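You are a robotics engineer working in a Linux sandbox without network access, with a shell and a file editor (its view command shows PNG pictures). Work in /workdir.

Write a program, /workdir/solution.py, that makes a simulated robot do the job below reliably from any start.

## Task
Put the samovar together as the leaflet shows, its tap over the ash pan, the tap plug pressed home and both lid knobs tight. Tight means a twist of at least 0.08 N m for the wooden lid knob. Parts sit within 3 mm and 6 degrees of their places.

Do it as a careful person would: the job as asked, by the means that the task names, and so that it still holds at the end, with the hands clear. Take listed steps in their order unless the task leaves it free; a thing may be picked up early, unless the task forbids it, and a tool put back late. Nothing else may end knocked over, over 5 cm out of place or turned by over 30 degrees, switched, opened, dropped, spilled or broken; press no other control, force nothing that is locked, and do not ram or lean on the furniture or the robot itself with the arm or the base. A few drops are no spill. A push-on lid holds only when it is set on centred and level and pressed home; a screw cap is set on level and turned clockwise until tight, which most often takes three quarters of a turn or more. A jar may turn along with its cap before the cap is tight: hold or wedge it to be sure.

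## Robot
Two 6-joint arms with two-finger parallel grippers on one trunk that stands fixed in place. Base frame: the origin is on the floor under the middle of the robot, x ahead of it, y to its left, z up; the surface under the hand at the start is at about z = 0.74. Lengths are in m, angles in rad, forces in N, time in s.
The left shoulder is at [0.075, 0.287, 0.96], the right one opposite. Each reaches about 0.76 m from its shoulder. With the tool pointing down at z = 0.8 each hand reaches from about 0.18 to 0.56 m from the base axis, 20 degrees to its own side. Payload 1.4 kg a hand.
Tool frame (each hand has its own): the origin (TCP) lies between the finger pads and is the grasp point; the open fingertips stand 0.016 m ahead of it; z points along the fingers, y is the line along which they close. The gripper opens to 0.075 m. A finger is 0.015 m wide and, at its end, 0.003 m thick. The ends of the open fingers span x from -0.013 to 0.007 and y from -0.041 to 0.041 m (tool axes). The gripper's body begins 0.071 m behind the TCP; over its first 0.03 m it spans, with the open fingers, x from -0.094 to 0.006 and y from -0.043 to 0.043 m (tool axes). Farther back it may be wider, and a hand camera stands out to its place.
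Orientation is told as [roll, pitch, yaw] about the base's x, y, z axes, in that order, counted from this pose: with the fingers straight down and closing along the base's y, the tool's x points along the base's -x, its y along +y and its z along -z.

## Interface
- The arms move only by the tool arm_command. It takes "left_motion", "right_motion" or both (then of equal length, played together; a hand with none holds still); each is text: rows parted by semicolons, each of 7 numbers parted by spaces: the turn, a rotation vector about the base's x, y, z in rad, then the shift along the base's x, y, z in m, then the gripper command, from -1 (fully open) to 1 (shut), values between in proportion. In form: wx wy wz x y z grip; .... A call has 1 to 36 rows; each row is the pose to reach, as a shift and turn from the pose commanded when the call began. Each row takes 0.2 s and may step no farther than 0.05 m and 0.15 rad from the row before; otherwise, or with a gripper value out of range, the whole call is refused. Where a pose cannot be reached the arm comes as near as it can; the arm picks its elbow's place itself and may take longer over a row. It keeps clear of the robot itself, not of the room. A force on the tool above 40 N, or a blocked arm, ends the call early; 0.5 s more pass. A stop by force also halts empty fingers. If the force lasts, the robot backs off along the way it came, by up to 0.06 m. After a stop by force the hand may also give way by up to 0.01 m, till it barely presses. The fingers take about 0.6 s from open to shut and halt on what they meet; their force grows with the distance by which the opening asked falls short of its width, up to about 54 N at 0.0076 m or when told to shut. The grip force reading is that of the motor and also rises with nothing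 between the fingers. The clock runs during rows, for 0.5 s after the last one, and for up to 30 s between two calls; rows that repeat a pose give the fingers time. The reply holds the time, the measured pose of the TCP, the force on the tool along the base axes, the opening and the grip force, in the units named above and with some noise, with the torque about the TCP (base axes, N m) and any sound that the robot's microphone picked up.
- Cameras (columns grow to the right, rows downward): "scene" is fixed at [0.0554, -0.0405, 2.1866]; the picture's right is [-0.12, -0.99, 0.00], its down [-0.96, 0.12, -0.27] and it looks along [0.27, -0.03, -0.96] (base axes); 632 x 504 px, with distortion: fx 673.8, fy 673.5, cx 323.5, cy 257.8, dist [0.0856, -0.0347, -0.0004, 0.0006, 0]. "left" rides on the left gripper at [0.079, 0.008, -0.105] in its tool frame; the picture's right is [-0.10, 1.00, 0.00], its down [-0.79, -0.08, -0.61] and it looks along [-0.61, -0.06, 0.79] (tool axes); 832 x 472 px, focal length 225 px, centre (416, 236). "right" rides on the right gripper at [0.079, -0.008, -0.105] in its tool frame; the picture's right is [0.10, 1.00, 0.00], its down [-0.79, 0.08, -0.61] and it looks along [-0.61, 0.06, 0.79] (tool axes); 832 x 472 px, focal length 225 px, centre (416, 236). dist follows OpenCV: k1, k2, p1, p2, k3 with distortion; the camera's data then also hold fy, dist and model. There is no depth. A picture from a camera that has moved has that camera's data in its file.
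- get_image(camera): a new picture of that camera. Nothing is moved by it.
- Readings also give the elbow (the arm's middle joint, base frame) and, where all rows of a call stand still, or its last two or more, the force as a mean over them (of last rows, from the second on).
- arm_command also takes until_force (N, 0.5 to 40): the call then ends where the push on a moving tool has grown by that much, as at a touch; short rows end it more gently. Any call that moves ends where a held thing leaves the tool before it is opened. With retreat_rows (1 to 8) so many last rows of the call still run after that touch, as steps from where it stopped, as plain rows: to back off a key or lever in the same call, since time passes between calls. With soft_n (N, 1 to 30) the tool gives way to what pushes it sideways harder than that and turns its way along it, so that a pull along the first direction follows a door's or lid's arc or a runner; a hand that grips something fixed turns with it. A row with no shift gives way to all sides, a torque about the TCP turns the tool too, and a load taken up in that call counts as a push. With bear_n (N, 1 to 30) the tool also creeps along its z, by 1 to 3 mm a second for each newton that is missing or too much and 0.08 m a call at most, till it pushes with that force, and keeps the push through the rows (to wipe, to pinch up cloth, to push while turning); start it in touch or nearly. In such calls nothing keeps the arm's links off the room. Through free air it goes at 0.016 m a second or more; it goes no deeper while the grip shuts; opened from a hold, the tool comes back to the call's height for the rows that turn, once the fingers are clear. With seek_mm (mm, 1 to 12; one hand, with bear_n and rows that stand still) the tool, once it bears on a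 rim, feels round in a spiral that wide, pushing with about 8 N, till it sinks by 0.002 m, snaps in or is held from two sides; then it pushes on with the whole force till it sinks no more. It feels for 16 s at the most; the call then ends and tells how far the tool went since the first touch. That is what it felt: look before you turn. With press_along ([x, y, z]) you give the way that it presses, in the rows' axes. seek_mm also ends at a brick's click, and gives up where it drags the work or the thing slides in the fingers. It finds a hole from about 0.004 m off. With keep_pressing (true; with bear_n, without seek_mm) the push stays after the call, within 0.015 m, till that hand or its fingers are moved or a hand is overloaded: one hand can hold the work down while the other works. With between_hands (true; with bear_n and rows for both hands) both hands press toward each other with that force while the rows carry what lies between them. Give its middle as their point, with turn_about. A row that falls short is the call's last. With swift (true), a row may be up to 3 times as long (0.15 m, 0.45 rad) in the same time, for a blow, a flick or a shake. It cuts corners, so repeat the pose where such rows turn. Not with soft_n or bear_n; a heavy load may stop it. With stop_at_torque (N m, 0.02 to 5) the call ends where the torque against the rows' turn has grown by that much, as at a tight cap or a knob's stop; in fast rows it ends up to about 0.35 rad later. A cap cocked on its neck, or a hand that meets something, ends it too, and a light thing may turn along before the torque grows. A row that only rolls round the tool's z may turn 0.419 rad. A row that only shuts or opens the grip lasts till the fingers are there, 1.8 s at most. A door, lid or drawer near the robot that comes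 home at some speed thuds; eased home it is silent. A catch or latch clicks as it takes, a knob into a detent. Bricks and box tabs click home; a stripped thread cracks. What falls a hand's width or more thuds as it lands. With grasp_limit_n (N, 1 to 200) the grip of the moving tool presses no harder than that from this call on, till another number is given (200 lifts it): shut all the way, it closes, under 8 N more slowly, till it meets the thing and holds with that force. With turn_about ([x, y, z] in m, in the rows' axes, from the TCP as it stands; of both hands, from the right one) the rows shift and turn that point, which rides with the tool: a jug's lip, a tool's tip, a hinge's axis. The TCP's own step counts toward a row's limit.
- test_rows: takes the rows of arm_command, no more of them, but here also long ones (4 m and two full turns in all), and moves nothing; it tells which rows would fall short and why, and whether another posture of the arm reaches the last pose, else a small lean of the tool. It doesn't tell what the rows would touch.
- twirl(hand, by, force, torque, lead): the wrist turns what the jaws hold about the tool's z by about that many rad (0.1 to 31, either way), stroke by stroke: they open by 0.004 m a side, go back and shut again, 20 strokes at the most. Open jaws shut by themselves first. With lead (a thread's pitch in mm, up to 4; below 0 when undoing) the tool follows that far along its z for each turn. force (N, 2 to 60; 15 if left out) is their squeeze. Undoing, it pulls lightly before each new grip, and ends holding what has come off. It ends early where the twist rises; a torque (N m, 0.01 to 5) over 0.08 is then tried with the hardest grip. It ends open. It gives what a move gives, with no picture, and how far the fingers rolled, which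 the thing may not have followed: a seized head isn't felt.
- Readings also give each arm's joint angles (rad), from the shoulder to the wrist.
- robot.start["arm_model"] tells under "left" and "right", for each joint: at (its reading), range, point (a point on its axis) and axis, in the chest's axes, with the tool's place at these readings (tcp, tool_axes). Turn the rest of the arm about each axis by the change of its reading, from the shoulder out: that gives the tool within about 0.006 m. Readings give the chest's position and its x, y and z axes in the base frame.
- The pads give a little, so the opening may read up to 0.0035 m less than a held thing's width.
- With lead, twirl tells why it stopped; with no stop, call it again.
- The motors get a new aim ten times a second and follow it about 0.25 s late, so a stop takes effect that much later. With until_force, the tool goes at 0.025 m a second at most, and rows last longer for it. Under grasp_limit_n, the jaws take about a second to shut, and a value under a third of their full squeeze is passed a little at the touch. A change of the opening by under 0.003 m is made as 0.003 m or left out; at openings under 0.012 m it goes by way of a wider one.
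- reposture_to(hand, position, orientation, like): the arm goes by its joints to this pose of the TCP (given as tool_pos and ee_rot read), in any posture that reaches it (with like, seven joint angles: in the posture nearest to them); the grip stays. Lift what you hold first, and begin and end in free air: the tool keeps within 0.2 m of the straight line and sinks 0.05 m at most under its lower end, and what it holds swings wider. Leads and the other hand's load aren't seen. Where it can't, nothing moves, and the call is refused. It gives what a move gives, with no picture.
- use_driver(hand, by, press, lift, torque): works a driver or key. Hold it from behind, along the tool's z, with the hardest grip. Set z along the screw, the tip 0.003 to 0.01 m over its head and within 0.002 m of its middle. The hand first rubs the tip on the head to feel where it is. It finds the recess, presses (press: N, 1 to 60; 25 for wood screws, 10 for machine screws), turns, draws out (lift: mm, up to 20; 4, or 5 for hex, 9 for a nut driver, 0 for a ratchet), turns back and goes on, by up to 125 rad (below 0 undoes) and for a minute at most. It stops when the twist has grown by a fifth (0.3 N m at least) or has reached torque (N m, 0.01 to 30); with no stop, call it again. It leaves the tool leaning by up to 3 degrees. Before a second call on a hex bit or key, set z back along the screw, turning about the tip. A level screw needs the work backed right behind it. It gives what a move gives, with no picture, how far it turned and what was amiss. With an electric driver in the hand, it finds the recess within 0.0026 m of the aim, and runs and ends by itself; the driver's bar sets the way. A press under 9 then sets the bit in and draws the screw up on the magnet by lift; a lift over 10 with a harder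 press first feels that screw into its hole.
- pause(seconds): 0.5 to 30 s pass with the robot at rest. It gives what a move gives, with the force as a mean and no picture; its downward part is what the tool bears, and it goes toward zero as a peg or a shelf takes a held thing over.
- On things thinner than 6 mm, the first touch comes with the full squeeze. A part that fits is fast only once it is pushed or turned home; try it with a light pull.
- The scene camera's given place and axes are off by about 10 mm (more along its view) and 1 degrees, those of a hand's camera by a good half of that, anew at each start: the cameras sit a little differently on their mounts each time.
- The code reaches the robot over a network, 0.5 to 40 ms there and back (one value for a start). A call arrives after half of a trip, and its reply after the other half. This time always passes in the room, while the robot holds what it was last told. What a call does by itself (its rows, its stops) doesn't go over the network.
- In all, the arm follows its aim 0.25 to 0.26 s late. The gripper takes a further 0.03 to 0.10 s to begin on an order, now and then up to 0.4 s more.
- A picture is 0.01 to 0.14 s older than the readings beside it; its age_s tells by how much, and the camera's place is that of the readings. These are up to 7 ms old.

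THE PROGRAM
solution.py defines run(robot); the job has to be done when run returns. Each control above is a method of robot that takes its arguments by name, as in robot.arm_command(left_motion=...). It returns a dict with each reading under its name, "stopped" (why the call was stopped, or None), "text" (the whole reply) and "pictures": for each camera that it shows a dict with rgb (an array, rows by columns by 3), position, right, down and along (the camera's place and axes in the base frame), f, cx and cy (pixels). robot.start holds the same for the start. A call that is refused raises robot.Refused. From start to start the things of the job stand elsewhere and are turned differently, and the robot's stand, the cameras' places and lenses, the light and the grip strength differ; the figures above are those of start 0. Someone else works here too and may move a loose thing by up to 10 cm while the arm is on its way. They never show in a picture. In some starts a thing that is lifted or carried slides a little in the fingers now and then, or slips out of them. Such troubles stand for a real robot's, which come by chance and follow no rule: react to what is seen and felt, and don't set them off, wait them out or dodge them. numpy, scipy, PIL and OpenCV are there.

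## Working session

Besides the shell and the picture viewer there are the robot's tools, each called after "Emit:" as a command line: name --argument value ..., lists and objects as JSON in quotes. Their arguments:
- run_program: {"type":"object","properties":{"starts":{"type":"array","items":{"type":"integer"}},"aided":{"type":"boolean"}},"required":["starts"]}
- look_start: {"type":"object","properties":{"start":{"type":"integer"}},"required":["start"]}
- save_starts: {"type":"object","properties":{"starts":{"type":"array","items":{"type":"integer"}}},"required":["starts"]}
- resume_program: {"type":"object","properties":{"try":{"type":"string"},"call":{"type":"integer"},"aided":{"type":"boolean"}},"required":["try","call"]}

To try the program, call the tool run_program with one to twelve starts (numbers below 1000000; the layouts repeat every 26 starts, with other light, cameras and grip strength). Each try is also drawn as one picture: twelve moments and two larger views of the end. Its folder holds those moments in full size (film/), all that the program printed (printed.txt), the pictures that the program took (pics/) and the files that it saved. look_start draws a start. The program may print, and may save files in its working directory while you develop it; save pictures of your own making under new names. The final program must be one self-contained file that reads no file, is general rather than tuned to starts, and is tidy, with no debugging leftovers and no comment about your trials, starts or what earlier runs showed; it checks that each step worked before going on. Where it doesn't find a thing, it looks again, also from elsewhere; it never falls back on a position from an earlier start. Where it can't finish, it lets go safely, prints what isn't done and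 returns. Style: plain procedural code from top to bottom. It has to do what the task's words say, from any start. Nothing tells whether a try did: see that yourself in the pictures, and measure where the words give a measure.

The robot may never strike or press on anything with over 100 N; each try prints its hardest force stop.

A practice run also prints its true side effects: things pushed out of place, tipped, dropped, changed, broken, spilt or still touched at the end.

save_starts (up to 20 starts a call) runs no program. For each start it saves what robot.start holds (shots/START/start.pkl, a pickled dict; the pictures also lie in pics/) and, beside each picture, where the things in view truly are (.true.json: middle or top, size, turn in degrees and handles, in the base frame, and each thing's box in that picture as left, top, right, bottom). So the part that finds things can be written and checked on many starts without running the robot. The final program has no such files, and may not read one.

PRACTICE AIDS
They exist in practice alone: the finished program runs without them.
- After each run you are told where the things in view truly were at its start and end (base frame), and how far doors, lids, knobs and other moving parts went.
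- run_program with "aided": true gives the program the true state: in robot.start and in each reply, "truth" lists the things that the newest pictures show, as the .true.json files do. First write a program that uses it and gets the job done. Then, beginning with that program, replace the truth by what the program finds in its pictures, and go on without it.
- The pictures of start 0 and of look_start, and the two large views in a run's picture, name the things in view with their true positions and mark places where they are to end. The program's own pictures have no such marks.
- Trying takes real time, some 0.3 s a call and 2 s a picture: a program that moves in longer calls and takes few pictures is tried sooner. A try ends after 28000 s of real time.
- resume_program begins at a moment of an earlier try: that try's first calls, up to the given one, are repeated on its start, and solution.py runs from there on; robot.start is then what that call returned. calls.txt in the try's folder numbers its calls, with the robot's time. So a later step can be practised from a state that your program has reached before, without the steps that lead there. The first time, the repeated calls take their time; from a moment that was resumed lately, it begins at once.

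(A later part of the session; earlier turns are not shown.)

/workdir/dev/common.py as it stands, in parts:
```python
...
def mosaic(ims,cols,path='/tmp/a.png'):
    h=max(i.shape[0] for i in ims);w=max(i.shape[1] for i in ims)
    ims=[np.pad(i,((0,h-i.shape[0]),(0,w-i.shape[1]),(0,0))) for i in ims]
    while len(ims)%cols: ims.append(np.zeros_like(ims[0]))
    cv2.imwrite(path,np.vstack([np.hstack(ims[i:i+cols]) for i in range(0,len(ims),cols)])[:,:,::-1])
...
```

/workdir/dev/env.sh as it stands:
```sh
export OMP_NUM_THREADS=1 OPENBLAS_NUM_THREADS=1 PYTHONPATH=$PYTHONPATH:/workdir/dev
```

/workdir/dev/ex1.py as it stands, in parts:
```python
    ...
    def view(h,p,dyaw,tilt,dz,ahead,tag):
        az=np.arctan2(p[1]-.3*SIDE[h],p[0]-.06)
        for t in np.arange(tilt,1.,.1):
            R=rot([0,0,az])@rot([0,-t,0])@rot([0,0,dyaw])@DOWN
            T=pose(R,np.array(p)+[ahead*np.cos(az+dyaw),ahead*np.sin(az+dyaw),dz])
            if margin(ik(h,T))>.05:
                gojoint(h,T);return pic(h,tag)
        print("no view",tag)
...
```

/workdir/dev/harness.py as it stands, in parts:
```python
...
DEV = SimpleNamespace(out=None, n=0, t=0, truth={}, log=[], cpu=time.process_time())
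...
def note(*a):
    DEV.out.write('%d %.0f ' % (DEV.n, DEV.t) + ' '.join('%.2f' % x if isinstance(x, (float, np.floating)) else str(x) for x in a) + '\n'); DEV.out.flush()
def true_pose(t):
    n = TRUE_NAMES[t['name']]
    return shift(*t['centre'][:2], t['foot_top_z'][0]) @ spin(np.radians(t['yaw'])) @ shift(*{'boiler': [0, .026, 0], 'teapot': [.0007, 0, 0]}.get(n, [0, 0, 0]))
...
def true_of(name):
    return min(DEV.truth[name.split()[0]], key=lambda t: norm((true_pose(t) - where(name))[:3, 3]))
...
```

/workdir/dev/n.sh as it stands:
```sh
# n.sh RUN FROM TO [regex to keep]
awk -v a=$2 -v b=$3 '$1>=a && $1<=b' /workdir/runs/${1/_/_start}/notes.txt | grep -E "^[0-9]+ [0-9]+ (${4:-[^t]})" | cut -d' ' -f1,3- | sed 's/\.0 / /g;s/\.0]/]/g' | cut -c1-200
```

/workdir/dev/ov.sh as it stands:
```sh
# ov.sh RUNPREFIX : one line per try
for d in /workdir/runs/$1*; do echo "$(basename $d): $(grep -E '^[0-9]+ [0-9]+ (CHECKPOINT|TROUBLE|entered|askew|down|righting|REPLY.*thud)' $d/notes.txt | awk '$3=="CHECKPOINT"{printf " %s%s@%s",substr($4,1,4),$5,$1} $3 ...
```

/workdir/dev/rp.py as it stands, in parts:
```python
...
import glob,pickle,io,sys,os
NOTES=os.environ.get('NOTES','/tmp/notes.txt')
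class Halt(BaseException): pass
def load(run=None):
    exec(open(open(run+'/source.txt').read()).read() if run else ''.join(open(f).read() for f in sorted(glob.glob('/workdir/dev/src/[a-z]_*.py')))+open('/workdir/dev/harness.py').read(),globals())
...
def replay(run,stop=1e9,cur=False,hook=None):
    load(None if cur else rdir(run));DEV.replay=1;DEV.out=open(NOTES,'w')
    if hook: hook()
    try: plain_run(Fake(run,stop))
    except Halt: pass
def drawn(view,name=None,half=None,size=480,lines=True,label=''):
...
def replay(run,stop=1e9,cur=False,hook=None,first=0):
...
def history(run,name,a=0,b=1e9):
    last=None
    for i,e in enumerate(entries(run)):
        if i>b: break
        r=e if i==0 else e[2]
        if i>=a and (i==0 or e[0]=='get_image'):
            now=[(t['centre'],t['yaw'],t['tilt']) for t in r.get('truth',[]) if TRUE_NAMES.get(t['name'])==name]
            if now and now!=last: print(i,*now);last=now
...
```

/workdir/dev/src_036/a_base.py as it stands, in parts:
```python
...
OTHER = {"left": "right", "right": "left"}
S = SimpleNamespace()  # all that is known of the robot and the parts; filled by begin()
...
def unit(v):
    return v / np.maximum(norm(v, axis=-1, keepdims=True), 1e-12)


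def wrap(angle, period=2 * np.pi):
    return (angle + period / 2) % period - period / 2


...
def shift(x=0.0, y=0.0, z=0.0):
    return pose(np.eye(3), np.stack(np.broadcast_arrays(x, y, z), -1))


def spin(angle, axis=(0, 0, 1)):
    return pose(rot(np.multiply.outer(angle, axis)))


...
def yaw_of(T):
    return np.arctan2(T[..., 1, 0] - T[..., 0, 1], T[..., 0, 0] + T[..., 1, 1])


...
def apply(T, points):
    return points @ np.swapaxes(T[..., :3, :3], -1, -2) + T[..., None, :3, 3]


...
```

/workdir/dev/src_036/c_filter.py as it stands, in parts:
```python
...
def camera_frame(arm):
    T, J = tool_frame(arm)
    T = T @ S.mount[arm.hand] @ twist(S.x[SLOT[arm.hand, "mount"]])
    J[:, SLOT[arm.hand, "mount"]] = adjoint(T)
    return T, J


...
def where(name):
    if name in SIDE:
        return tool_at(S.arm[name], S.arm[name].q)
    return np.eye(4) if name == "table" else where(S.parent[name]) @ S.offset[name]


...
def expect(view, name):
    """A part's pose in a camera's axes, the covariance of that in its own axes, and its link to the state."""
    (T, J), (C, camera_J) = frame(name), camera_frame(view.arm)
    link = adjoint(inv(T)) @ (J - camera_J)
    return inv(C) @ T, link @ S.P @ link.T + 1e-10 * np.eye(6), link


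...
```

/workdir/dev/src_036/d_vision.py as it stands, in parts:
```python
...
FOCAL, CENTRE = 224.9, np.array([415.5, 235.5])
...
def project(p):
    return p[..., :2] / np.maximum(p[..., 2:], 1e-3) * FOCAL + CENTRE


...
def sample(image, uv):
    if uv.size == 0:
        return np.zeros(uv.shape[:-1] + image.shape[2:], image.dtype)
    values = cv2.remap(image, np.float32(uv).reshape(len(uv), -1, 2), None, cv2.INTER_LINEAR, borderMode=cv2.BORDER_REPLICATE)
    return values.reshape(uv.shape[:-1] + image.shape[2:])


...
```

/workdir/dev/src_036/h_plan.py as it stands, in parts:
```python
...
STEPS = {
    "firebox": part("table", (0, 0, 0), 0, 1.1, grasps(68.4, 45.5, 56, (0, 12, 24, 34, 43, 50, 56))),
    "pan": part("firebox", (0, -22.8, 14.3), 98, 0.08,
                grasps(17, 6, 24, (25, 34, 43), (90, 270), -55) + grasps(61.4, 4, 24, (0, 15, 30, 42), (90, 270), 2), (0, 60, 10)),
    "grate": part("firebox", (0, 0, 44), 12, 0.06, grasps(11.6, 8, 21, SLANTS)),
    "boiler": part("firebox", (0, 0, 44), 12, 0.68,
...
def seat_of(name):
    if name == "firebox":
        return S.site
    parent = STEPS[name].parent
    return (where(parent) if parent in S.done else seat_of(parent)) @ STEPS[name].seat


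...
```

```bash
cd /workdir/dev; . env.sh; ./n.sh 037_64 0 330 'versus lid|turn|find lid|hold lid|grip lid|compare|placed lid' | sed 's/np.float64//g' | cut -c1-130; for a in "037_66 700 830" "037_68 560 720" "037_69 300 420" "037_70 299 360"; do echo $a; ./n.sh $a 'TROUBLE|entered|versus knob|vantage|versus lid' | grep -v -E "versus knob 1 true.* 10\] yaw" | cut -c1-110 | grep -A1 -E "entered|versus lid" | grep versus | head -9; done
```

```text
3 turn lid 92.50 12.36 [-0.8 -10.2 -10.4]
3 find lid [51.2 -14.9] [51.8 -15] tilt 0 toward 0 0.66 1
3 find lid [60.8 -68] [63.6 -64.4] tilt 0 toward 0 0.05 1
3 find lid [66.2 -68] [70.6 -62.9] tilt 0 toward 0 0.04 1
5 turn teapot 50.00 108.35 [-86.5 -86.7 -92.1]
5 turn teapot 50.00 110.54 [-85.2 -93.1 -95.7]
5 turn slot [0.1 0 0 0.3]
26 turn lid 92.50 66.15 [-65.3 -65.3 -65.6]
26 find lid [50.3 -15.8] [50.4 -15.8] tilt 0 toward 0 0.65 5
26 turn lid 27.50 9.04 [-0.4 -0.8 -2]
26 find lid [75.5 12.4] [75.7 13.2] tilt 0 toward 0 0.18 5
26 find lid [52.1 31.9] [52.3 31.9] tilt 0 toward 0 0.01 5
26 turn slot [0.1 -2.7 -0.9 1.1]
26 turn teapot 50.00 299.48 [-229.6 -249 -260]
26 turn boiler 180.00 170.98 [-171 -261.1 -281.7]
26 compare gauge [-15.9 -1.7 5] median 1.5 teapot(6mm -0deg) missing []
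72 turn slot [0.1 0 0 -2.4]
278 grip lid 54.90 55.00 55.50
281 hold lid 54.70 [-0.9 -1.3 -2.5] [0.1 0.1 -1.1] tilt 0.23 z 31.88 mass 0.15
283 hold lid 53.60 [-1 -1.7 -3.3] [-0.2 0.2 -1.1] tilt 0.49 z 225.08 mass 0.15
286 hold lid 53.60 [-1.5 -2.8 -2.7] [-0.3 0.1 -1.5] tilt 0.59 z 226.14 mass 0.15
289 hold lid 53.60 [-1.5 -2.9 -2.7] [-0.2 -0 -1.3] tilt 0.50 z 214.81 mass 0.14
292 hold lid 53.60 [-1.5 -3 -2.6] [-0.2 -0.2 -1.3] tilt 0.68 z 216.13 mass 0.14
295 hold lid 53.60 [-1.6 -3.1 -2.6] [-0.2 -0.3 -1.4] tilt 0.65 z 213.48 mass 0.14
295 versus lid true [-0.7 -0.9 169] yaw -12 tilt 0 mine [-0.3 -0.8 169.3] [-0.8 -0 -179.8]
300 versus lid true [1.4 -0 129] yaw -12 tilt 0 mine [0.9 -0.4 129.4] [-0.8 -0.3 -179.5]
303 placed lid
305 versus lid true [1.4 -0 129] yaw -12 tilt 0 mine [0.7 -0.5 128.8] [-0 0.4 0.4]
037_66 700 830
701 versus lid true [1.4 -1 129] yaw 172 tilt 0 mine [1.7 -0.9 127.4] [0.5 0.7 -9.2]
710 versus lid true [0.5 -1 129] yaw 172 tilt 0 mine [1.1 -2.1 127.6] [0.5 0.6 -7.4]
727 versus lid true [-1.2 1.6 129] yaw 179 tilt 0 mine [-0.2 0.6 128.9] [-0.1 -0.1 1.4]
756 versus knob 2 true [-57.4 -2.9 17] yaw -115 tilt 1 mine [56.3 -0.2 18] [-0.6 1 -133.9]
772 versus knob 2 true [-56.2 -3.6 17] yaw -115 tilt 1 mine [55.3 0.9 18] [0.3 0.8 -133.5]
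785 versus knob 2 true [-56.2 -3.6 17] yaw -114 tilt 1 mine [55.4 0.5 17.8] [-0.1 0.5 -133.2]
798 versus knob 2 true [-57.1 -3.9 16] yaw -114 tilt 2 mine [56.2 1.2 18.1] [-0.2 1 -133.5]
037_68 560 720
575 versus lid true [-1.6 -0.6 129] yaw -1 tilt 0 mine [-1.6 -0.5 129.1] [0 0.1 0.4]
607 versus knob 2 true [55.8 1.4 16] yaw -146 tilt 0 mine [56.1 -0.8 16.6] [0.3 0.2 -89.1]
626 versus knob 2 true [55.8 1.4 16] yaw -146 tilt 1 mine [55.6 -0.5 17] [-0.1 0.7 -88.9]
642 versus knob 2 true [54.3 3.1 17] yaw -146 tilt 1 mine [55.6 0.9 18.5] [0.5 0.8 -89.1]
661 versus knob 2 true [55.8 1.4 16] yaw -146 tilt 1 mine [55.6 -0.1 17.5] [-0.1 0.8 -89.4]
709 versus knob 2 true [56 0.5 15] yaw 2 tilt 1 mine [56 -0.1 15.9] [0.6 0.3 60.4]
037_69 300 420
303 versus lid true [-1.6 -0.4 129] yaw -0 tilt 0 mine [-1.5 -0.6 129.1] [-0 0.2 -1]
375 versus knob 1 true [-55.7 2.4 17] yaw -120 tilt 1 mine [-56.5 1.1 16.6] [-0.7 1.5 -149.8]
388 versus knob 1 true [-56.3 0.5 15] yaw -120 tilt 1 mine [-56.2 -0.9 15.2] [-0.6 0.7 -149.6]
401 versus knob 1 true [-56.3 0.5 13] yaw -120 tilt 0 mine [-56 -1.5 13] [-0.1 0.4 -149.4]
408 versus lid true [-1.1 -0.7 129] yaw -2 tilt 0 mine [-1.7 -1 129] [-0 0.3 -0.1]
415 versus lid true [0.2 -0 129] yaw -1 tilt 0 mine [-0.8 -1.3 128.9] [-0.1 0.3 -2.3]
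037_70 299 360
299 versus lid true [-0.8 -0.5 129] yaw 1 tilt 0 mine [-0.9 -0.2 129.1] [0.2 -0.3 0.1]
331 versus knob 1 true [-56.1 -0.7 15] yaw 40 tilt 1 mine [-56.1 -1.4 15.1] [-0.6 0.5 -120]
344 versus knob 1 true [-55.3 0.5 13] yaw 40 tilt 0 mine [-55.9 -0.7 13.5] [0 0.9 -119.6]
351 versus lid true [-1.5 -1.7 129] yaw -2 tilt 0 mine [-1.4 -0.7 129.1] [-0.1 0.1 -2]
358 versus lid true [-1 -1.5 129] yaw -1 tilt 0 mine [-1.5 -1.2 129] [-0.1 0.1 -2.2]
```

```bash
cd /workdir/dev; sed -n '/^def best_turn(/,/^def /p' src/*.py; grep -n -A4 '"lid": shape' src/b_shapes.py;  grep -n -i -A2 'knob' src/b_shapes.py | head -20
```

```text
def best_turn(name, fits, turns=None):
    """The turn about its own axis with which a part, and any knobs on it, go best with these pictures and poses."""
    if name == "firebox":
        return slot_turn(fits)
    period = SHAPES[name].period
    if turns is None:
        turns = np.arange(0, period, period / 72)
    marks = {name: np.eye(4), **{knob: S.offset[knob] for knob in KNOBS if S.parent.get(knob) == name}}
    evidence = np.zeros(len(turns))
    for (view, T), (mark, offset) in product(fits, marks.items()):
        others = neighbours(view, mark, T @ offset)
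        for i, U in enumerate(T @ spin(turns) @ offset):
            edges, step, weight = outline(view, SHAPES[mark], U, others)
            uv, normal, _ = edge_pixels(edges, U)
            evidence[i] += (edge_offsets(view, uv, normal, step, 1.0)[1] - np.where(step.any(1), 0.25, 0.1)) @ weight
    note("turn", name, np.degrees(turns[evidence.argmax()]), evidence.max() - evidence[np.abs(turns).argmin()], np.sort(evidence[(evidence >= np.roll(evidence, 1)) & (evidence >= np.roll(evidence, -1))] - evidence.max())[::-1][1:4])  # DEV
    return wrap(turns[(evidence - np.abs(wrap(turns, period))).argmax()], period)


def examine(views, name, T, spread):
93:    "lid": shape(
94-        [lathe("brass 62,0~ 62,7~ 69.1,8 69.1,9.9~ 26.9,10.5 26.9,22 22.9,22 bronze 22.9,8"),
95-         *[lathe("steel 2.3,10 2.3,16.2~ 0,16.2", (x, 0, 0)) for x in (-56, 56)]],
96-        [(69, 11), (27, 22), (3, 17, -56), (3, 17, 56)], ("brass", 69, 10), np.pi),
97-    "firebox": shape(
137:    "knob 1": shape([lathe("brown 0,0 8.5,0 11.9,13.3~ 11.9,19 9.2,22~ 0,22")], [(12, 22)], ("brown", 13, 15))}
138:SHAPES["knob 2"] = SHAPES["knob 1"]
139-
140-
```

```bash
cd /workdir/dev; . env.sh; cat > /tmp/g.py <<'X'
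exec(open('rp.py').read())
ims=[]
def mk(calls,name,half):
    def hook():
        global look
        l0=look
        def look(*hands,**k):
            s=l0(*hands,**k)
            if DEV.n in calls:
                for h in hands:
                    ims.append(drawn(S.view[h],name,size=400,half=half,label='%d %s'%(DEV.n,h)))
            return s
    return hook
replay('037_66',756,False,mk((742,745,748,751),'knob 2',40),first=728);ims=ims[:4]
replay('037_64',326,False,mk((305,323),'lid',None),first=268)
mosaic(ims,4)
load();history('037_64','lid',26,305)
X
python /tmp/g.py | tail -n 20;  ./n.sh 037_64 26 305 'track lid' | awk '{printf "%s:%s:%s:%s ", $1,$5,$7,$NF}'
```

```text
26 ([0.519, -0.158, 0.751], 92.0, 0)
281 ([0.52, -0.159, 0.782], 87.0, 0)
283 ([0.329, 0.106, 0.977], 171.0, 0)
285 ([0.329, 0.107, 0.977], 171.0, 0)
288 ([0.326, 0.105, 0.966], 171.0, 0)
291 ([0.326, 0.106, 0.967], 171.0, 0)
294 ([0.326, 0.105, 0.964], 171.0, 0)
299 ([0.324, 0.104, 0.924], 171.0, 0)
38:0.64:0.50:-6] 45:0.62:0.57:-1.8] 47:0.58:1.00:7.4] 49:0.60:1.00:3] 52:0.57:0.97:0.5] 56:0.57:0.97:0.9] 58:0.58:0.87:2.3] 60:0.62:1.00:1.1] 68:0.62:1.00:0.5] 71:0.54:0.42:-0.2] 72:0.66:1.00:0] 75:0.66:0.97:-0.3] 77:0.62:0.93:0.1] 79:0.59:0.85:0.2] 83:0.58:0.85:0.3] 85:0.69:0.96:0.3] 87:0.54:0.40:-0.9] 89:0.66:0.86:0.2] 90:0.52:0.41:-0.1] 92:0.66:0.85:-0.2] 93:0.52:0.42:-0.1] 95:0.67:0.85:-0.1] 96:0.57:0.41:0] 98:0.67:0.85:-0.1] 99:0.55:0.41:-0.3] 101:0.67:0.86:-0.1] 102:0.56:0.41:-0.1] 105:0.65:0.85:-0.4] 106:0.44:0.59:0.2] 108:0.66:0.85:-0.2] 109:0.52:0.67:-1.5] 111:0.67:0.85:-0.2] 112:0.60:0.82:-0.2] 114:0.66:0.85:-0.3] 115:0.63:0.79:-0.4] 119:0.67:0.59:0.5] 120:0.67:0.85:-0.2] 161:0.47:0.25:0.9] 166:0.45:0.31:0.9] 173:0.60:1.00:0.2] 176:0.59:1.00:-0] 179:0.60:1.00:-0] 182:0.60:1.00:-0] 185:0.59:1.00:-0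] 188:0.59:1.00:-0.1] 191:0.59:1.00:-0] 194:0.60:1.00:-0] 199:0.59:1.00:-0.1] 205:0.59:1.00:-0] 220:0.68:1.00:-0.7] 223:0.68:1.00:-0] 226:0.67:1.00:-0] 229:0.68:1.00:-0] 232:0.68:1.00:-0.1] 235:0.68:1.00:-0.1] 238:0.68:1.00:-0.1] 243:0.68:1.00:-0.1] 246:0.62:0.73:1.9] 248:0.60:0.78:1.6] 250:0.60:0.94:-0.1] 267:0.61:0.79:0.9] 270:0.62:1.00:1.6] 272:0.58:0.98:-2.7] 274:0.54:0.96:0.2] 279:0.56:0.93:-3] 281:0.63:0.94:-9.6] 281:0.65:0.94:-21.6] 283:0.55:0.94:0.4] 283:0.55:0.94:-0.1] 286:0.45:0.60:-6.5] 286:0.52:0.94:-0.6] 286:0.46:0.59:-3.1] 286:0.54:0.94:-0.8] 286:0.46:0.59:-0.7] 289:0.53:0.60:3.9] 289:0.53:0.94:-1] 289:0.53:0.61:3.8] 292:0.54:0.61:0.8] 292:0.54:0.94:-0.9] 292:0.54:0.61:-0.3] 295:0.56:0.60:-2.2] 295:0.55:0.94:-0.6] 295:0.54:0.60:-2.4] 304:0.45:0.56:-0.9] 305:0.41:0.91:-0.9] 
```

View /tmp/a.png

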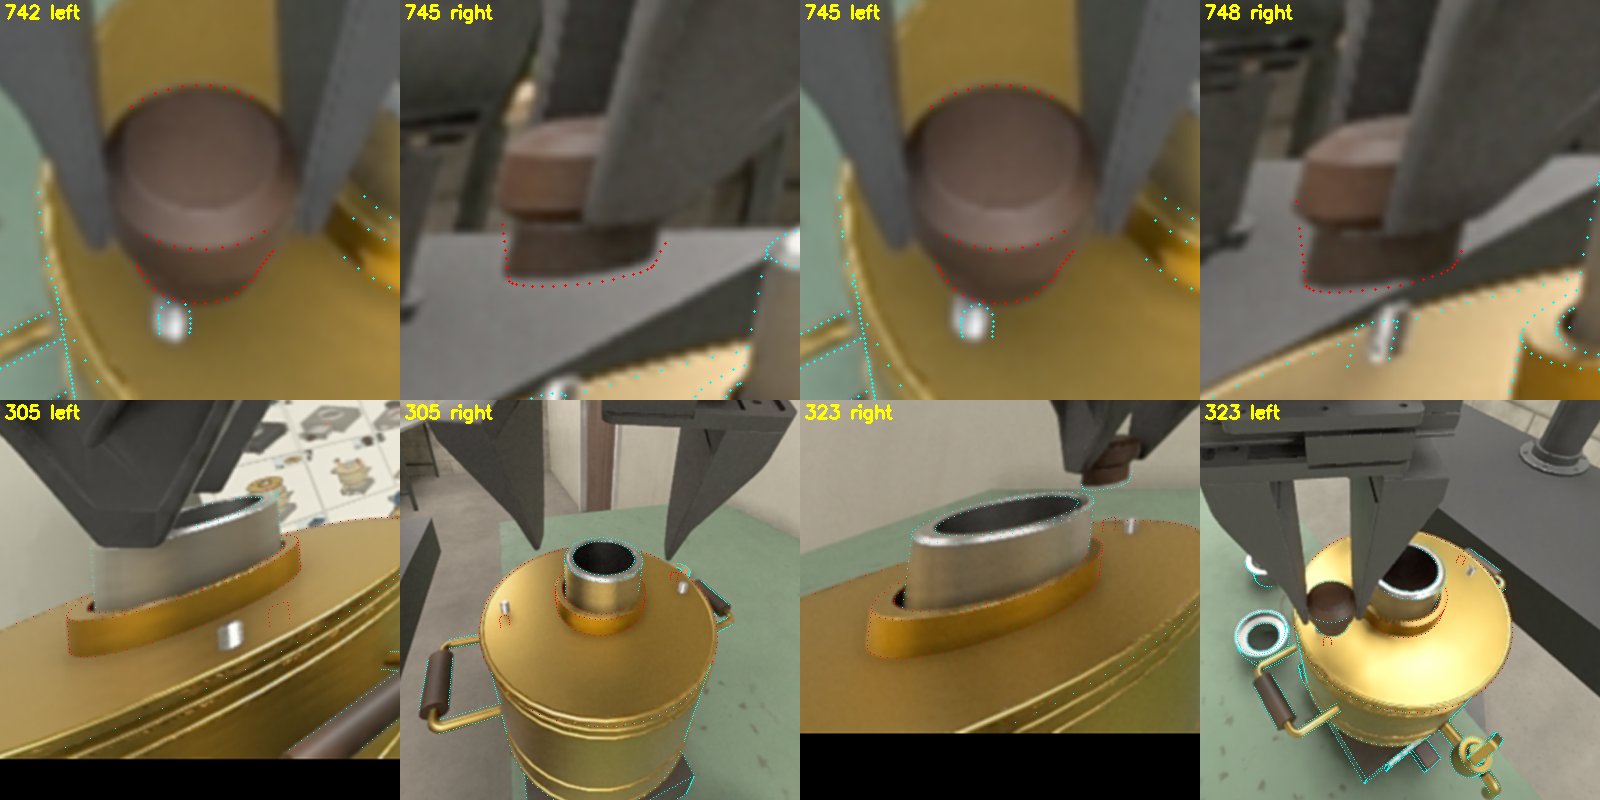

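```bash
cd /workdir/dev; . env.sh; df -h /tmp | tail -1; mkdir -p /tmp/kn; cat > kdump.py <<'X'
exec(open('rp.py').read())
import re
for d in sorted(glob.glob('/workdir/runs/03[567]*')):
    tag=d.split('/')[-1].replace('_start','_')
    L=open(d+'/notes.txt').read().split('\n')
    for kn in ('knob 1','knob 2'):
        c=[int(l.split()[0]) for l in L if l.endswith('CHECKPOINT '+kn) and int(l.split()[0])>200]
        if not c: continue
        e=[int(l.split()[0]) for l in L if ' entered ' in l and int(l.split()[0])>c[0]]
        if not e: continue
        shots=[]
        def hook():
            global check_hold
            c0=check_hold
            def check_hold(hand,*cams):
                r=c0(hand,*cams)
                if cams:
                    st=pickle.dumps({k:v for k,v in vars(S).items() if k not in('robot','view','views')})
                    shots.append((DEV.n,hand,st,{h:dict(arm=v.arm,fine=v.fine.astype('f2'),clear=v.clear,gain=v.gain) for h,v in S.view.items()},dict(DEV.truth)))
                return r
        replay(tag,e[0]-1,False,hook,first=c[0])
        pickle.dump((kn,[shots[0],shots[1],shots[-1]]),open('/tmp/kn/%s_%s.pkl'%(tag,kn[-1]),'wb'));print(tag,kn,len(shots),end='; ',flush=True)
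X
timeout 570 python kdump.py
```

```text
/dev/vda        252G   23G   59G  28% /
035_26 knob 1 3; 035_26 knob 2 4; 035_32 knob 1 4; 035_32 knob 2 3; 035_33 knob 1 4; 035_33 knob 2 3; 035_40 knob 1 3; 035_40 knob 2 4; 035_42 knob 1 8; 035_42 knob 2 3; 035_43 knob 1 6; 035_43 knob 2 2; 035_44 knob 1 2; Trying again, since the knob 2 is not where it was.
035_44 knob 2 4; 035_45 knob 1 3; 035_45 knob 2 4; 035_46 knob 1 5; 035_46 knob 2 3; 035_47 knob 1 5; 035_47 knob 2 3; 035_51 knob 1 3; 035_51 knob 2 3; 036_41 knob 1 3; 036_41 knob 2 3; 036_44 knob 1 3; 036_44 knob 2 3; 036_46 knob 1 3; 036_46 knob 2 3; 036_49 knob 1 6; 036_49 knob 2 3; 036_50 knob 1 8; 036_50 knob 2 3; 036_52 knob 1 3; 036_52 knob 2 3; 036_53 knob 1 6; 036_53 knob 2 3; 036_54 knob 1 8; 036_54 knob 2 4; 036_55 knob 1 3; 036_55 knob 2 3; 036_56 knob 1 4; 036_56 knob 2 3; 036_57 knob 1 5; 036_57 knob 2 3; 036_58 knob 1 4; 036_58 knob 2 6; 037_59 knob 1 5; 037_59 knob 2 4; 037_60 knob 1 3; 037_60 knob 2 3; Trying again, since the knob 1 is not where it was.
037_61 knob 1 2; 037_61 knob 2 3; 037_62 knob 1 5; 037_62 knob 2 5; 037_63 knob 1 4; Trying again, since the knob 2 is not where it was.
037_63 knob 2 3; 037_64 knob 1 4; 037_65 knob 1 3; 037_65 knob 2 7; 037_66 knob 1 6; 037_66 knob 2 3; 037_67 knob 1 4; 037_67 knob 2 3; 037_68 knob 1 4; 037_68 knob 2 4; Trying again, since the knob 1 is not where it was.
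037_69 knob 1 8; 037_69 knob 2 6; 037_70 knob 1 4; 037_70 knob 2 4; 
```

```bash
cd /workdir/dev; . env.sh; cat > kt.py <<'X'
exec(open('rp.py').read())
load();DEV.replay=1;DEV.out=open(NOTES,'w')
def cases(i=-1,pat='*'):
    for f in sorted(glob.glob('/tmp/kn/%s.pkl'%pat)):
        kn,shots=pickle.load(open(f,'rb'));n,hand,st,vs,DEV.truth=shots[i]
        vars(S).update(pickle.loads(st))
        S.view={h:SimpleNamespace(**{**v,'fine':v['fine'].astype('f4'),'soft':cv2.GaussianBlur(v['fine'].astype('f4'),(0,0),3)}) for h,v in vs.items()}
        yield f[8:-4],kn,hand
def err(kn):
    P=true_pose(true_of('lid'));P=P@spin(np.pi*(abs(wrap(yaw_of(P)-yaw_of(where('lid'))))>1.57))
    return ((inv(where('lid'))@where(kn))-(inv(P)@true_pose(true_of(kn))))[:3,3]*1000
X
cat > /tmp/g.py <<'X'
exec(open('kt.py').read())
ims=[];E=[]
for tag,kn,hand in cases():
    e=err(kn);E.append(e)
    if norm(e[:2])>1.25 or len(E)%6==0:
        for h in (hand,OTHER[hand]):
            v=S.view[h];T=inv(camera_frame(v.arm)[0])@seat_of(kn);p=project(apply(T,np.array([[0,0,.003],[0,0,0],[0,0,.0062]])));s=160/(FOCAL*.02/T[2,3])
            im=cv2.warpAffine(np.clip(v.fine,0,255).astype('u1'),np.c_[np.eye(2)*s,79.5-s*p[0]],(160,160),flags=cv2.INTER_CUBIC)
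            for u in (p[1:]-p[0])*s+79.5: cv2.circle(im,tuple(np.round(u).astype(int).tolist()),2,(255,0,0),-1)
            im=im[::-1,::-1].copy();cv2.putText(im,tag[1:] if h==hand else '%.1f %.1f %.1f'%tuple(e),(2,12),0,.45,(0,255,255),1);ims.append(im)
mosaic(ims[:60],10);E=np.array(E);ok=norm(E,axis=1)<6;print(E[ok].mean(0),E[ok].std(0).round(2).tolist())
X
python /tmp/g.py
```

```text
[-0.1 -0.3 0.7] [0.55, 0.85, 0.52]
```

View /tmp/a.png

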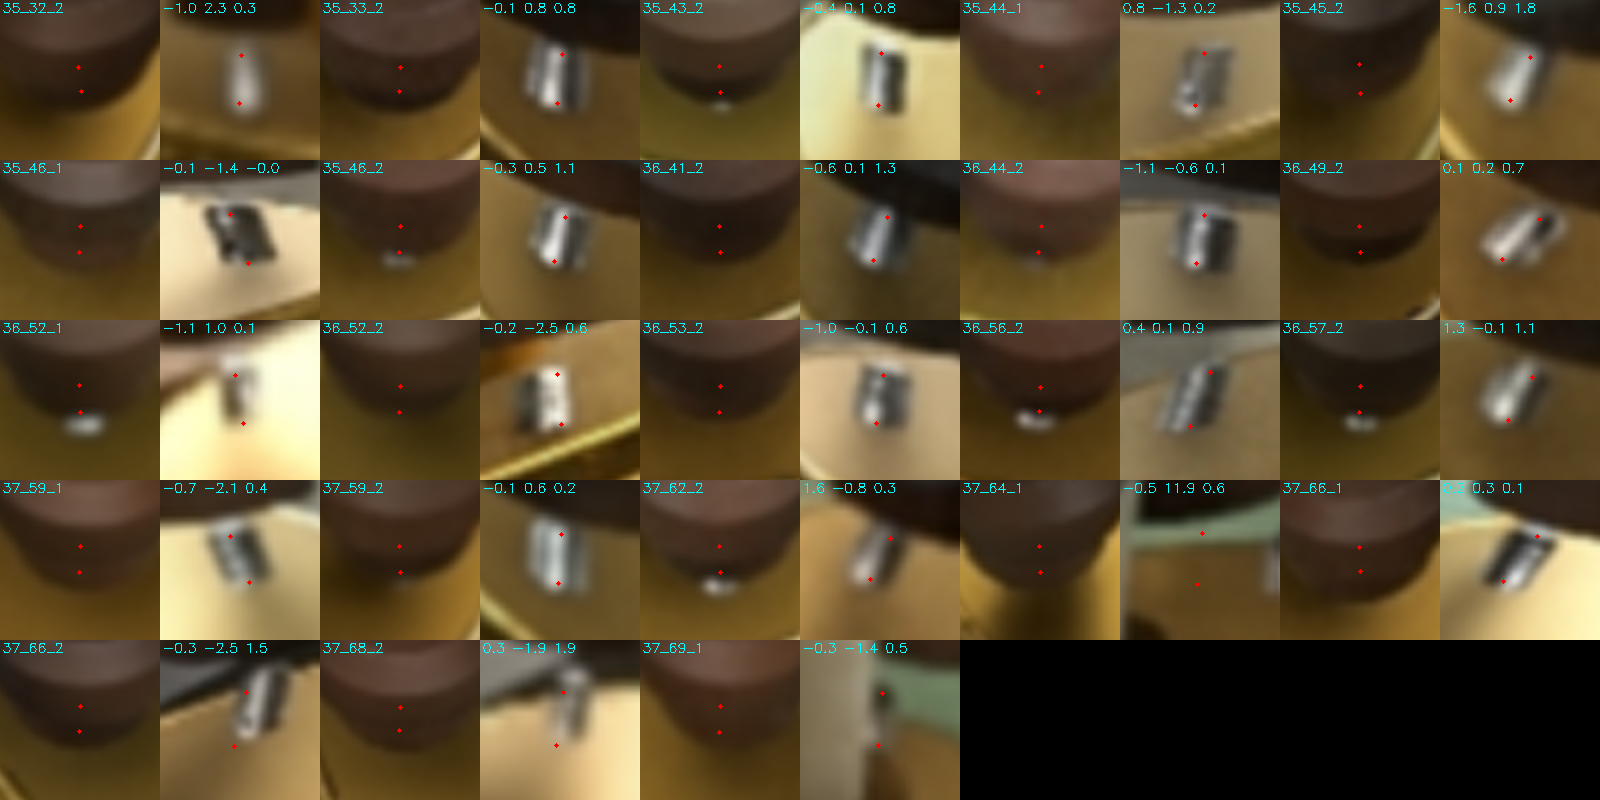

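```bash
cd /workdir/dev; . env.sh; cat > /tmp/fs.py <<'X'
def find_stud(name, views):
    """Moves the estimate of the lid so that a knob's stud lies on the grey spot that it makes against the brass."""
    turns, shifts = np.mgrid[-.4:.4:201j, -.002:.002:21j].reshape(2, -1)
    moves = spin(turns) @ shift(x=shifts)
    feet = (moves @ STEPS[name].seat)[:, :3, 3]
    evidence = -0.02 * np.minimum(np.abs(turns) / 0.03, 2) - 0.02 * (shifts / 0.001) ** 2
    for view, height in product(views, (0, 0.0015, 0.003, 0.0045)):
        T = expect(view, "lid")[0]
        across = unit(np.cross(feet - inv(T)[:3, 3], [0, 0, 1]))
        line = feet + [0, 0, height] + np.multiply.outer(np.linspace(-0.0042, 0.0042, 12), across)
        grey = np.log(sample(view.fine, project(apply(T, line))) + 10) @ [-0.5, -0.5, 1]
        steps = np.maximum([grey[3:6].mean(0) - grey[:3].mean(0), grey[6:9].mean(0) - grey[9:].mean(0)], 0)
        evidence += np.sqrt(steps.prod(0)) / 4
    note("stud", np.degrees(turns[evidence.argmax()]), shifts[evidence.argmax()] * 1000, evidence.max())  # DEV
    S.offset["lid"] = S.offset["lid"] @ moves[evidence.argmax()]
    return np.degrees(turns[evidence.argmax()]), shifts[evidence.argmax()] * 1000, evidence.max()*100,evidence[abs(turns-turns[evidence.argmax()])>.08].max()*100
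X
cat > /tmp/g.py <<'X'
exec(open('kt.py').read());exec(open('/tmp/fs.py').read())
own={tag:S.view[hand] for tag,kn,hand in cases(0)}
ims=[];E=[];F=[];R=[]
for tag,kn,hand in cases():
    e=err(kn);E.append(e);views=[own[tag],S.view[OTHER[hand]]];old=seat_of(kn);r=np.array(find_stud(kn,views));f=err(kn);F.append(f);R.append(r)
    if norm((f-e)[:2])>.9 or norm(f[:2])>1.4:
        print(tag,e,f,r)
        for v in views:
            C=inv(camera_frame(v.arm)[0]);T=C@seat_of(kn);pts=np.array([[0,0,.003],[0,0,0],[0,0,.0062]]);p=project(apply(T,pts));s=160/(FOCAL*.02/T[2,3])
            im=cv2.warpAffine(np.clip(v.fine,0,255).astype('u1'),np.c_[np.eye(2)*s,79.5-s*p[0]],(160,160),flags=cv2.INTER_CUBIC)
            for u in (project(apply(C@old,pts))[1:]-p[0])*s+79.5: cv2.circle(im,tuple(np.round(u).astype(int).tolist()),2,(0,0,255),-1)
            for u in (p[1:]-p[0])*s+79.5: cv2.circle(im,tuple(np.round(u).astype(int).tolist()),2,(255,0,0),-1)
            im=im[::-1,::-1].copy();cv2.putText(im,tag[1:],(2,12),0,.45,(0,255,255),1);ims.append(im)
mosaic(ims[:40],10);E=np.array(E);F=np.array(F);R=np.array(R);ok=norm(E,axis=1)<6;print(E[ok].mean(0),E[ok].std(0).round(2).tolist(),F.mean(0),F.std(0).round(2).tolist(),np.sort(R[:,2])[:6],np.sort(R[:,3])[-6:])
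X
python /tmp/g.py
```

```text
035_32_1 [-0.5 -0.4 1.1] [-1.9 -0.6 1.1] [-0.2 1.4 51.6 -1.4]
035_32_2 [-1.0 2.3 0.3] [-1.0 1.9 0.3] [0.5 0.0 89.2 -0.3]
035_33_1 [-0.5 -0.5 1.0] [-1.1 -1.0 1.0] [-0.5 0.6 71.3 27.8]
035_40_2 [-0.8 0.3 0.5] [-1.2 -1.0 0.5] [1.4 0.4 76.2 35.4]
035_42_1 [-1.1 0.1 1.1] [-1.5 -0.3 1.1] [-0.5 0.4 73.6 23.4]
035_42_2 [0.0 0.4 0.9] [-0.6 1.2 0.9] [-0.9 0.6 59.2 11.0]
035_44_1 [0.8 -1.3 0.2] [0.6 -1.3 0.2] [0.0 0.2 62.1 24.5]
035_45_2 [-1.6 0.9 1.8] [-1.8 0.9 1.8] [0.0 0.2 96.5 36.8]
035_46_1 [-0.1 -1.4 -0.0] [-0.5 -2.1 -0.0] [-0.7 0.4 61.3 25.1]
035_47_2 [0.6 0.6 0.7] [0.1 -0.3 0.7] [0.9 0.6 115.5 35.2]
035_51_2 [0.5 0.7 0.6] [-0.3 1.6 0.6] [-0.9 0.8 86.6 33.4]
036_44_1 [0.2 -1.2 0.4] [-0.2 -0.3 0.4] [0.9 0.4 65.6 32.6]
036_46_1 [0.3 -0.5 0.9] [-0.9 -0.7 0.9] [-0.2 1.2 60.4 20.9]
036_49_1 [0.1 -0.4 0.2] [-0.1 -1.5 0.2] [-1.1 0.2 79.3 21.0]
036_52_1 [-1.1 1.0 0.1] [-2.1 -0.2 0.1] [-1.1 1.0 40.2 -2.6]
036_52_2 [-0.2 -2.5 0.6] [-0.8 -1.1 0.6] [-1.4 0.6 87.5 32.7]
036_53_1 [-0.6 -0.8 -0.1] [-1.4 -0.8 -0.1] [0.0 0.8 76.2 24.9]
036_53_2 [-1.0 -0.1 0.6] [-0.9 0.8 0.6] [-0.9 -0.2 64.1 17.1]
036_54_2 [-0.2 0.9 1.2] [-1.0 -1.1 1.2] [2.1 0.8 83.5 26.6]
036_57_1 [0.5 -0.9 0.6] [-0.1 -1.6 0.6] [-0.7 0.6 74.6 9.6]
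036_57_2 [1.3 -0.1 1.1] [0.4 0.7 1.1] [-0.9 0.8 99.0 33.5]
036_58_1 [0.3 -0.7 0.2] [-0.7 -1.6 0.2] [-0.9 1.0 53.7 12.2]
037_59_1 [-0.7 -2.1 0.4] [-1.1 -2.5 0.4] [-0.5 0.4 71.4 29.3]
037_61_1 [-0.1 -0.5 -0.3] [-0.5 -2.2 -0.3] [-1.8 0.4 62.7 43.9]
037_62_2 [1.6 -0.8 0.3] [0.6 -0.3 0.3] [-0.5 1.0 82.8 22.1]
037_63_2 [-1.0 -0.4 0.9] [-1.2 -1.1 0.9] [0.7 0.2 60.6 24.6]
037_64_1 [-0.5 11.9 0.6] [0.1 1.2 0.6] [-11.0 0.4 40.1 2.7]
037_65_1 [0.2 -0.8 0.7] [0.4 -2.6 0.7] [-1.8 -0.2 62.7 42.0]
037_66_1 [0.2 0.3 0.1] [0.1 1.2 0.1] [0.9 0.2 79.8 23.8]
037_66_2 [-0.3 -2.5 1.5] [-0.9 -0.3 1.5] [-2.3 0.6 76.1 19.4]
037_67_1 [-0.2 0.0 1.3] [-1.0 0.5 1.3] [0.5 0.8 65.7 24.0]
037_68_2 [0.3 -1.9 1.9] [-0.3 -1.0 1.9] [-0.9 0.6 71.4 29.4]
037_69_1 [-0.3 -1.4 0.5] [-1.3 -1.4 0.5] [0.0 1.0 59.0 17.5]
037_69_2 [-0.0 -0.1 0.7] [-1.2 0.1 0.7] [-0.2 1.2 56.2 -0.6]
037_70_1 [0.1 -1.0 0.2] [0.5 -2.3 0.2] [-1.4 -0.4 53.1 18.0]
037_70_2 [-0.2 -0.6 0.0] [-1.0 -1.2 0.0] [0.7 0.8 87.3 41.4]
[-0.1 -0.3 0.7] [0.55, 0.85, 0.52] [-0.6 -0.3 0.7] [0.58, 0.97, 0.52] [40.1 40.2 50.3 51.6 52.3 53.0] [41.4 42.0 43.3 43.9 47.2 51.2]
```

View /tmp/a.png

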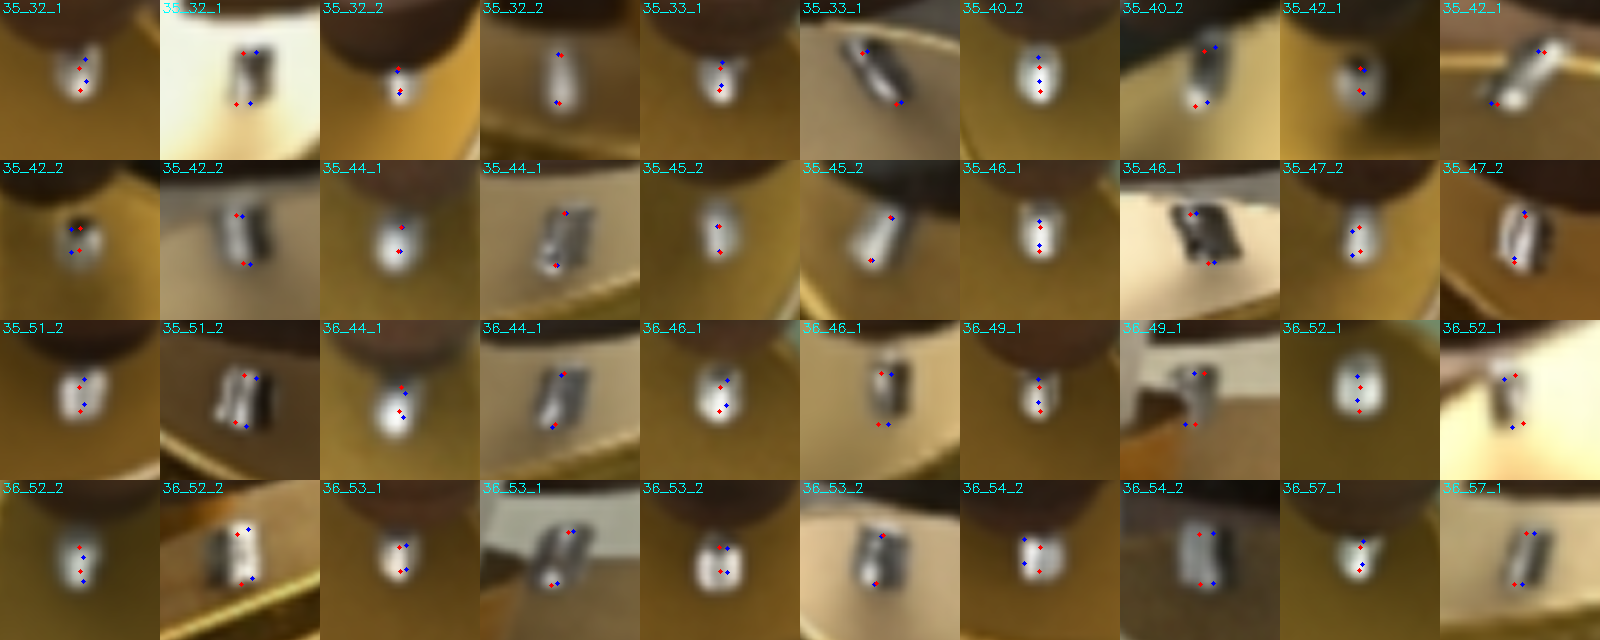

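```bash
cd /workdir/dev; . env.sh; cat > /tmp/fs.py <<'X'
def find_stud(name, views):
    """Moves the estimate of the lid so that a knob's stud lies on the grey spot that it makes against the brass."""
    turns, shifts = np.mgrid[-.4:.4:201j, -.002:.002:21j].reshape(2, -1)
    moves = spin(turns) @ shift(x=shifts)
    feet = (moves @ STEPS[name].seat)[:, :3, 3]
    evidence = -PR * (np.minimum((turns / 0.018) ** 2, 4) + (shifts / 0.0007) ** 2)
    for view in views:
        T = expect(view, "lid")[0]
        across = unit(np.cross(feet - inv(T)[:3, 3], [0, 0, 1]))
        spot = 0
        for height in np.arange(-0.006, 0.0125, 0.0015):
            line = feet + [0, 0, height] + np.multiply.outer(np.linspace(-0.0042, 0.0042, 12), across)
            yellow = sample(view.fine, project(apply(T, line))) * view.gain @ [0.5, 0.5, -1]
            bands = np.maximum(yellow, 0).reshape(4, 3, -1).mean(1) + 15
            spot += np.sqrt(np.maximum(1 - bands[1:3] / bands[::3], 0).prod(0))
        evidence += spot / max(spot.max(), 1.5)
        MX.append(spot.max())
    S.offset["lid"] = S.offset["lid"] @ moves[evidence.argmax()]
    return np.degrees(turns[evidence.argmax()]), shifts[evidence.argmax()] * 1000, evidence.max()*100,evidence[abs(turns-turns[evidence.argmax()])>.08].max()*100
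PR=.03;MX=[]
X
sed -i 's/>.9 or norm(f\[:2\])>1.4/>.8 or norm(f[:2])>1.6/' /tmp/g.py; echo 'print(np.sort(MX[::2])[[0,1,2,3,30,-1]],np.sort(MX[1::2])[[0,1,2,3,30,-1]])' >> /tmp/g.py; python /tmp/g.py
```

```text
035_26_2 [-0.5 -0.9 0.9] [-0.9 -0.1 0.9] [-0.9 0.4 187.5 61.2]
035_32_1 [-0.5 -0.4 1.1] [-1.5 -0.2 1.1] [0.2 1.0 97.6 15.2]
035_32_2 [-1.0 2.3 0.3] [-1.0 1.6 0.3] [0.7 0.0 198.4 18.4]
035_42_2 [0.0 0.4 0.9] [-0.2 1.5 0.9] [-1.1 0.2 193.2 96.6]
035_45_2 [-1.6 0.9 1.8] [-1.6 0.5 1.8] [0.5 0.0 193.0 83.6]
035_47_2 [0.6 0.6 0.7] [0.2 -0.6 0.7] [1.1 0.4 190.1 61.6]
036_49_1 [0.1 -0.4 0.2] [-0.1 -1.5 0.2] [-1.1 0.2 189.3 51.8]
036_52_2 [-0.2 -2.5 0.6] [-0.8 -0.9 0.6] [-1.6 0.6 189.1 54.1]
036_53_2 [-1.0 -0.1 0.6] [-0.9 0.8 0.6] [-0.9 -0.2 192.0 86.2]
036_54_2 [-0.2 0.9 1.2] [-0.4 -0.9 1.2] [1.8 0.2 183.8 81.5]
036_57_2 [1.3 -0.1 1.1] [0.8 0.7 1.1] [-0.9 0.4 191.1 84.1]
037_59_1 [-0.7 -2.1 0.4] [-0.5 -1.6 0.4] [0.5 -0.2 196.3 87.5]
037_64_1 [-0.5 11.9 0.6] [0.3 1.4 0.6] [-10.8 0.2 112.9 17.4]
037_66_2 [-0.3 -2.5 1.5] [-0.6 0.4 1.5] [-3.0 0.2 186.2 39.1]
037_68_2 [0.3 -1.9 1.9] [-0.2 0.6 1.9] [-2.5 0.4 184.4 55.9]
037_69_1 [-0.3 -1.4 0.5] [-0.9 -0.0 0.5] [1.4 0.6 172.9 40.8]
037_70_2 [-0.2 -0.6 0.0] [-0.4 -1.4 0.0] [0.9 0.2 189.1 81.5]
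[-0.1 -0.3 0.7] [0.55, 0.85, 0.52] [-0.3 -0.1 0.7] [0.54, 0.75, 0.52] [97.6 98.8 112.9 134.9 143.6 154.2] [106.0 117.7 129.6 133.1 150.4 169.5]
[0.5 3.6 4.3 4.3 6.0 7.2] [0.2 0.4 0.6 0.7 3.3 4.6]
```

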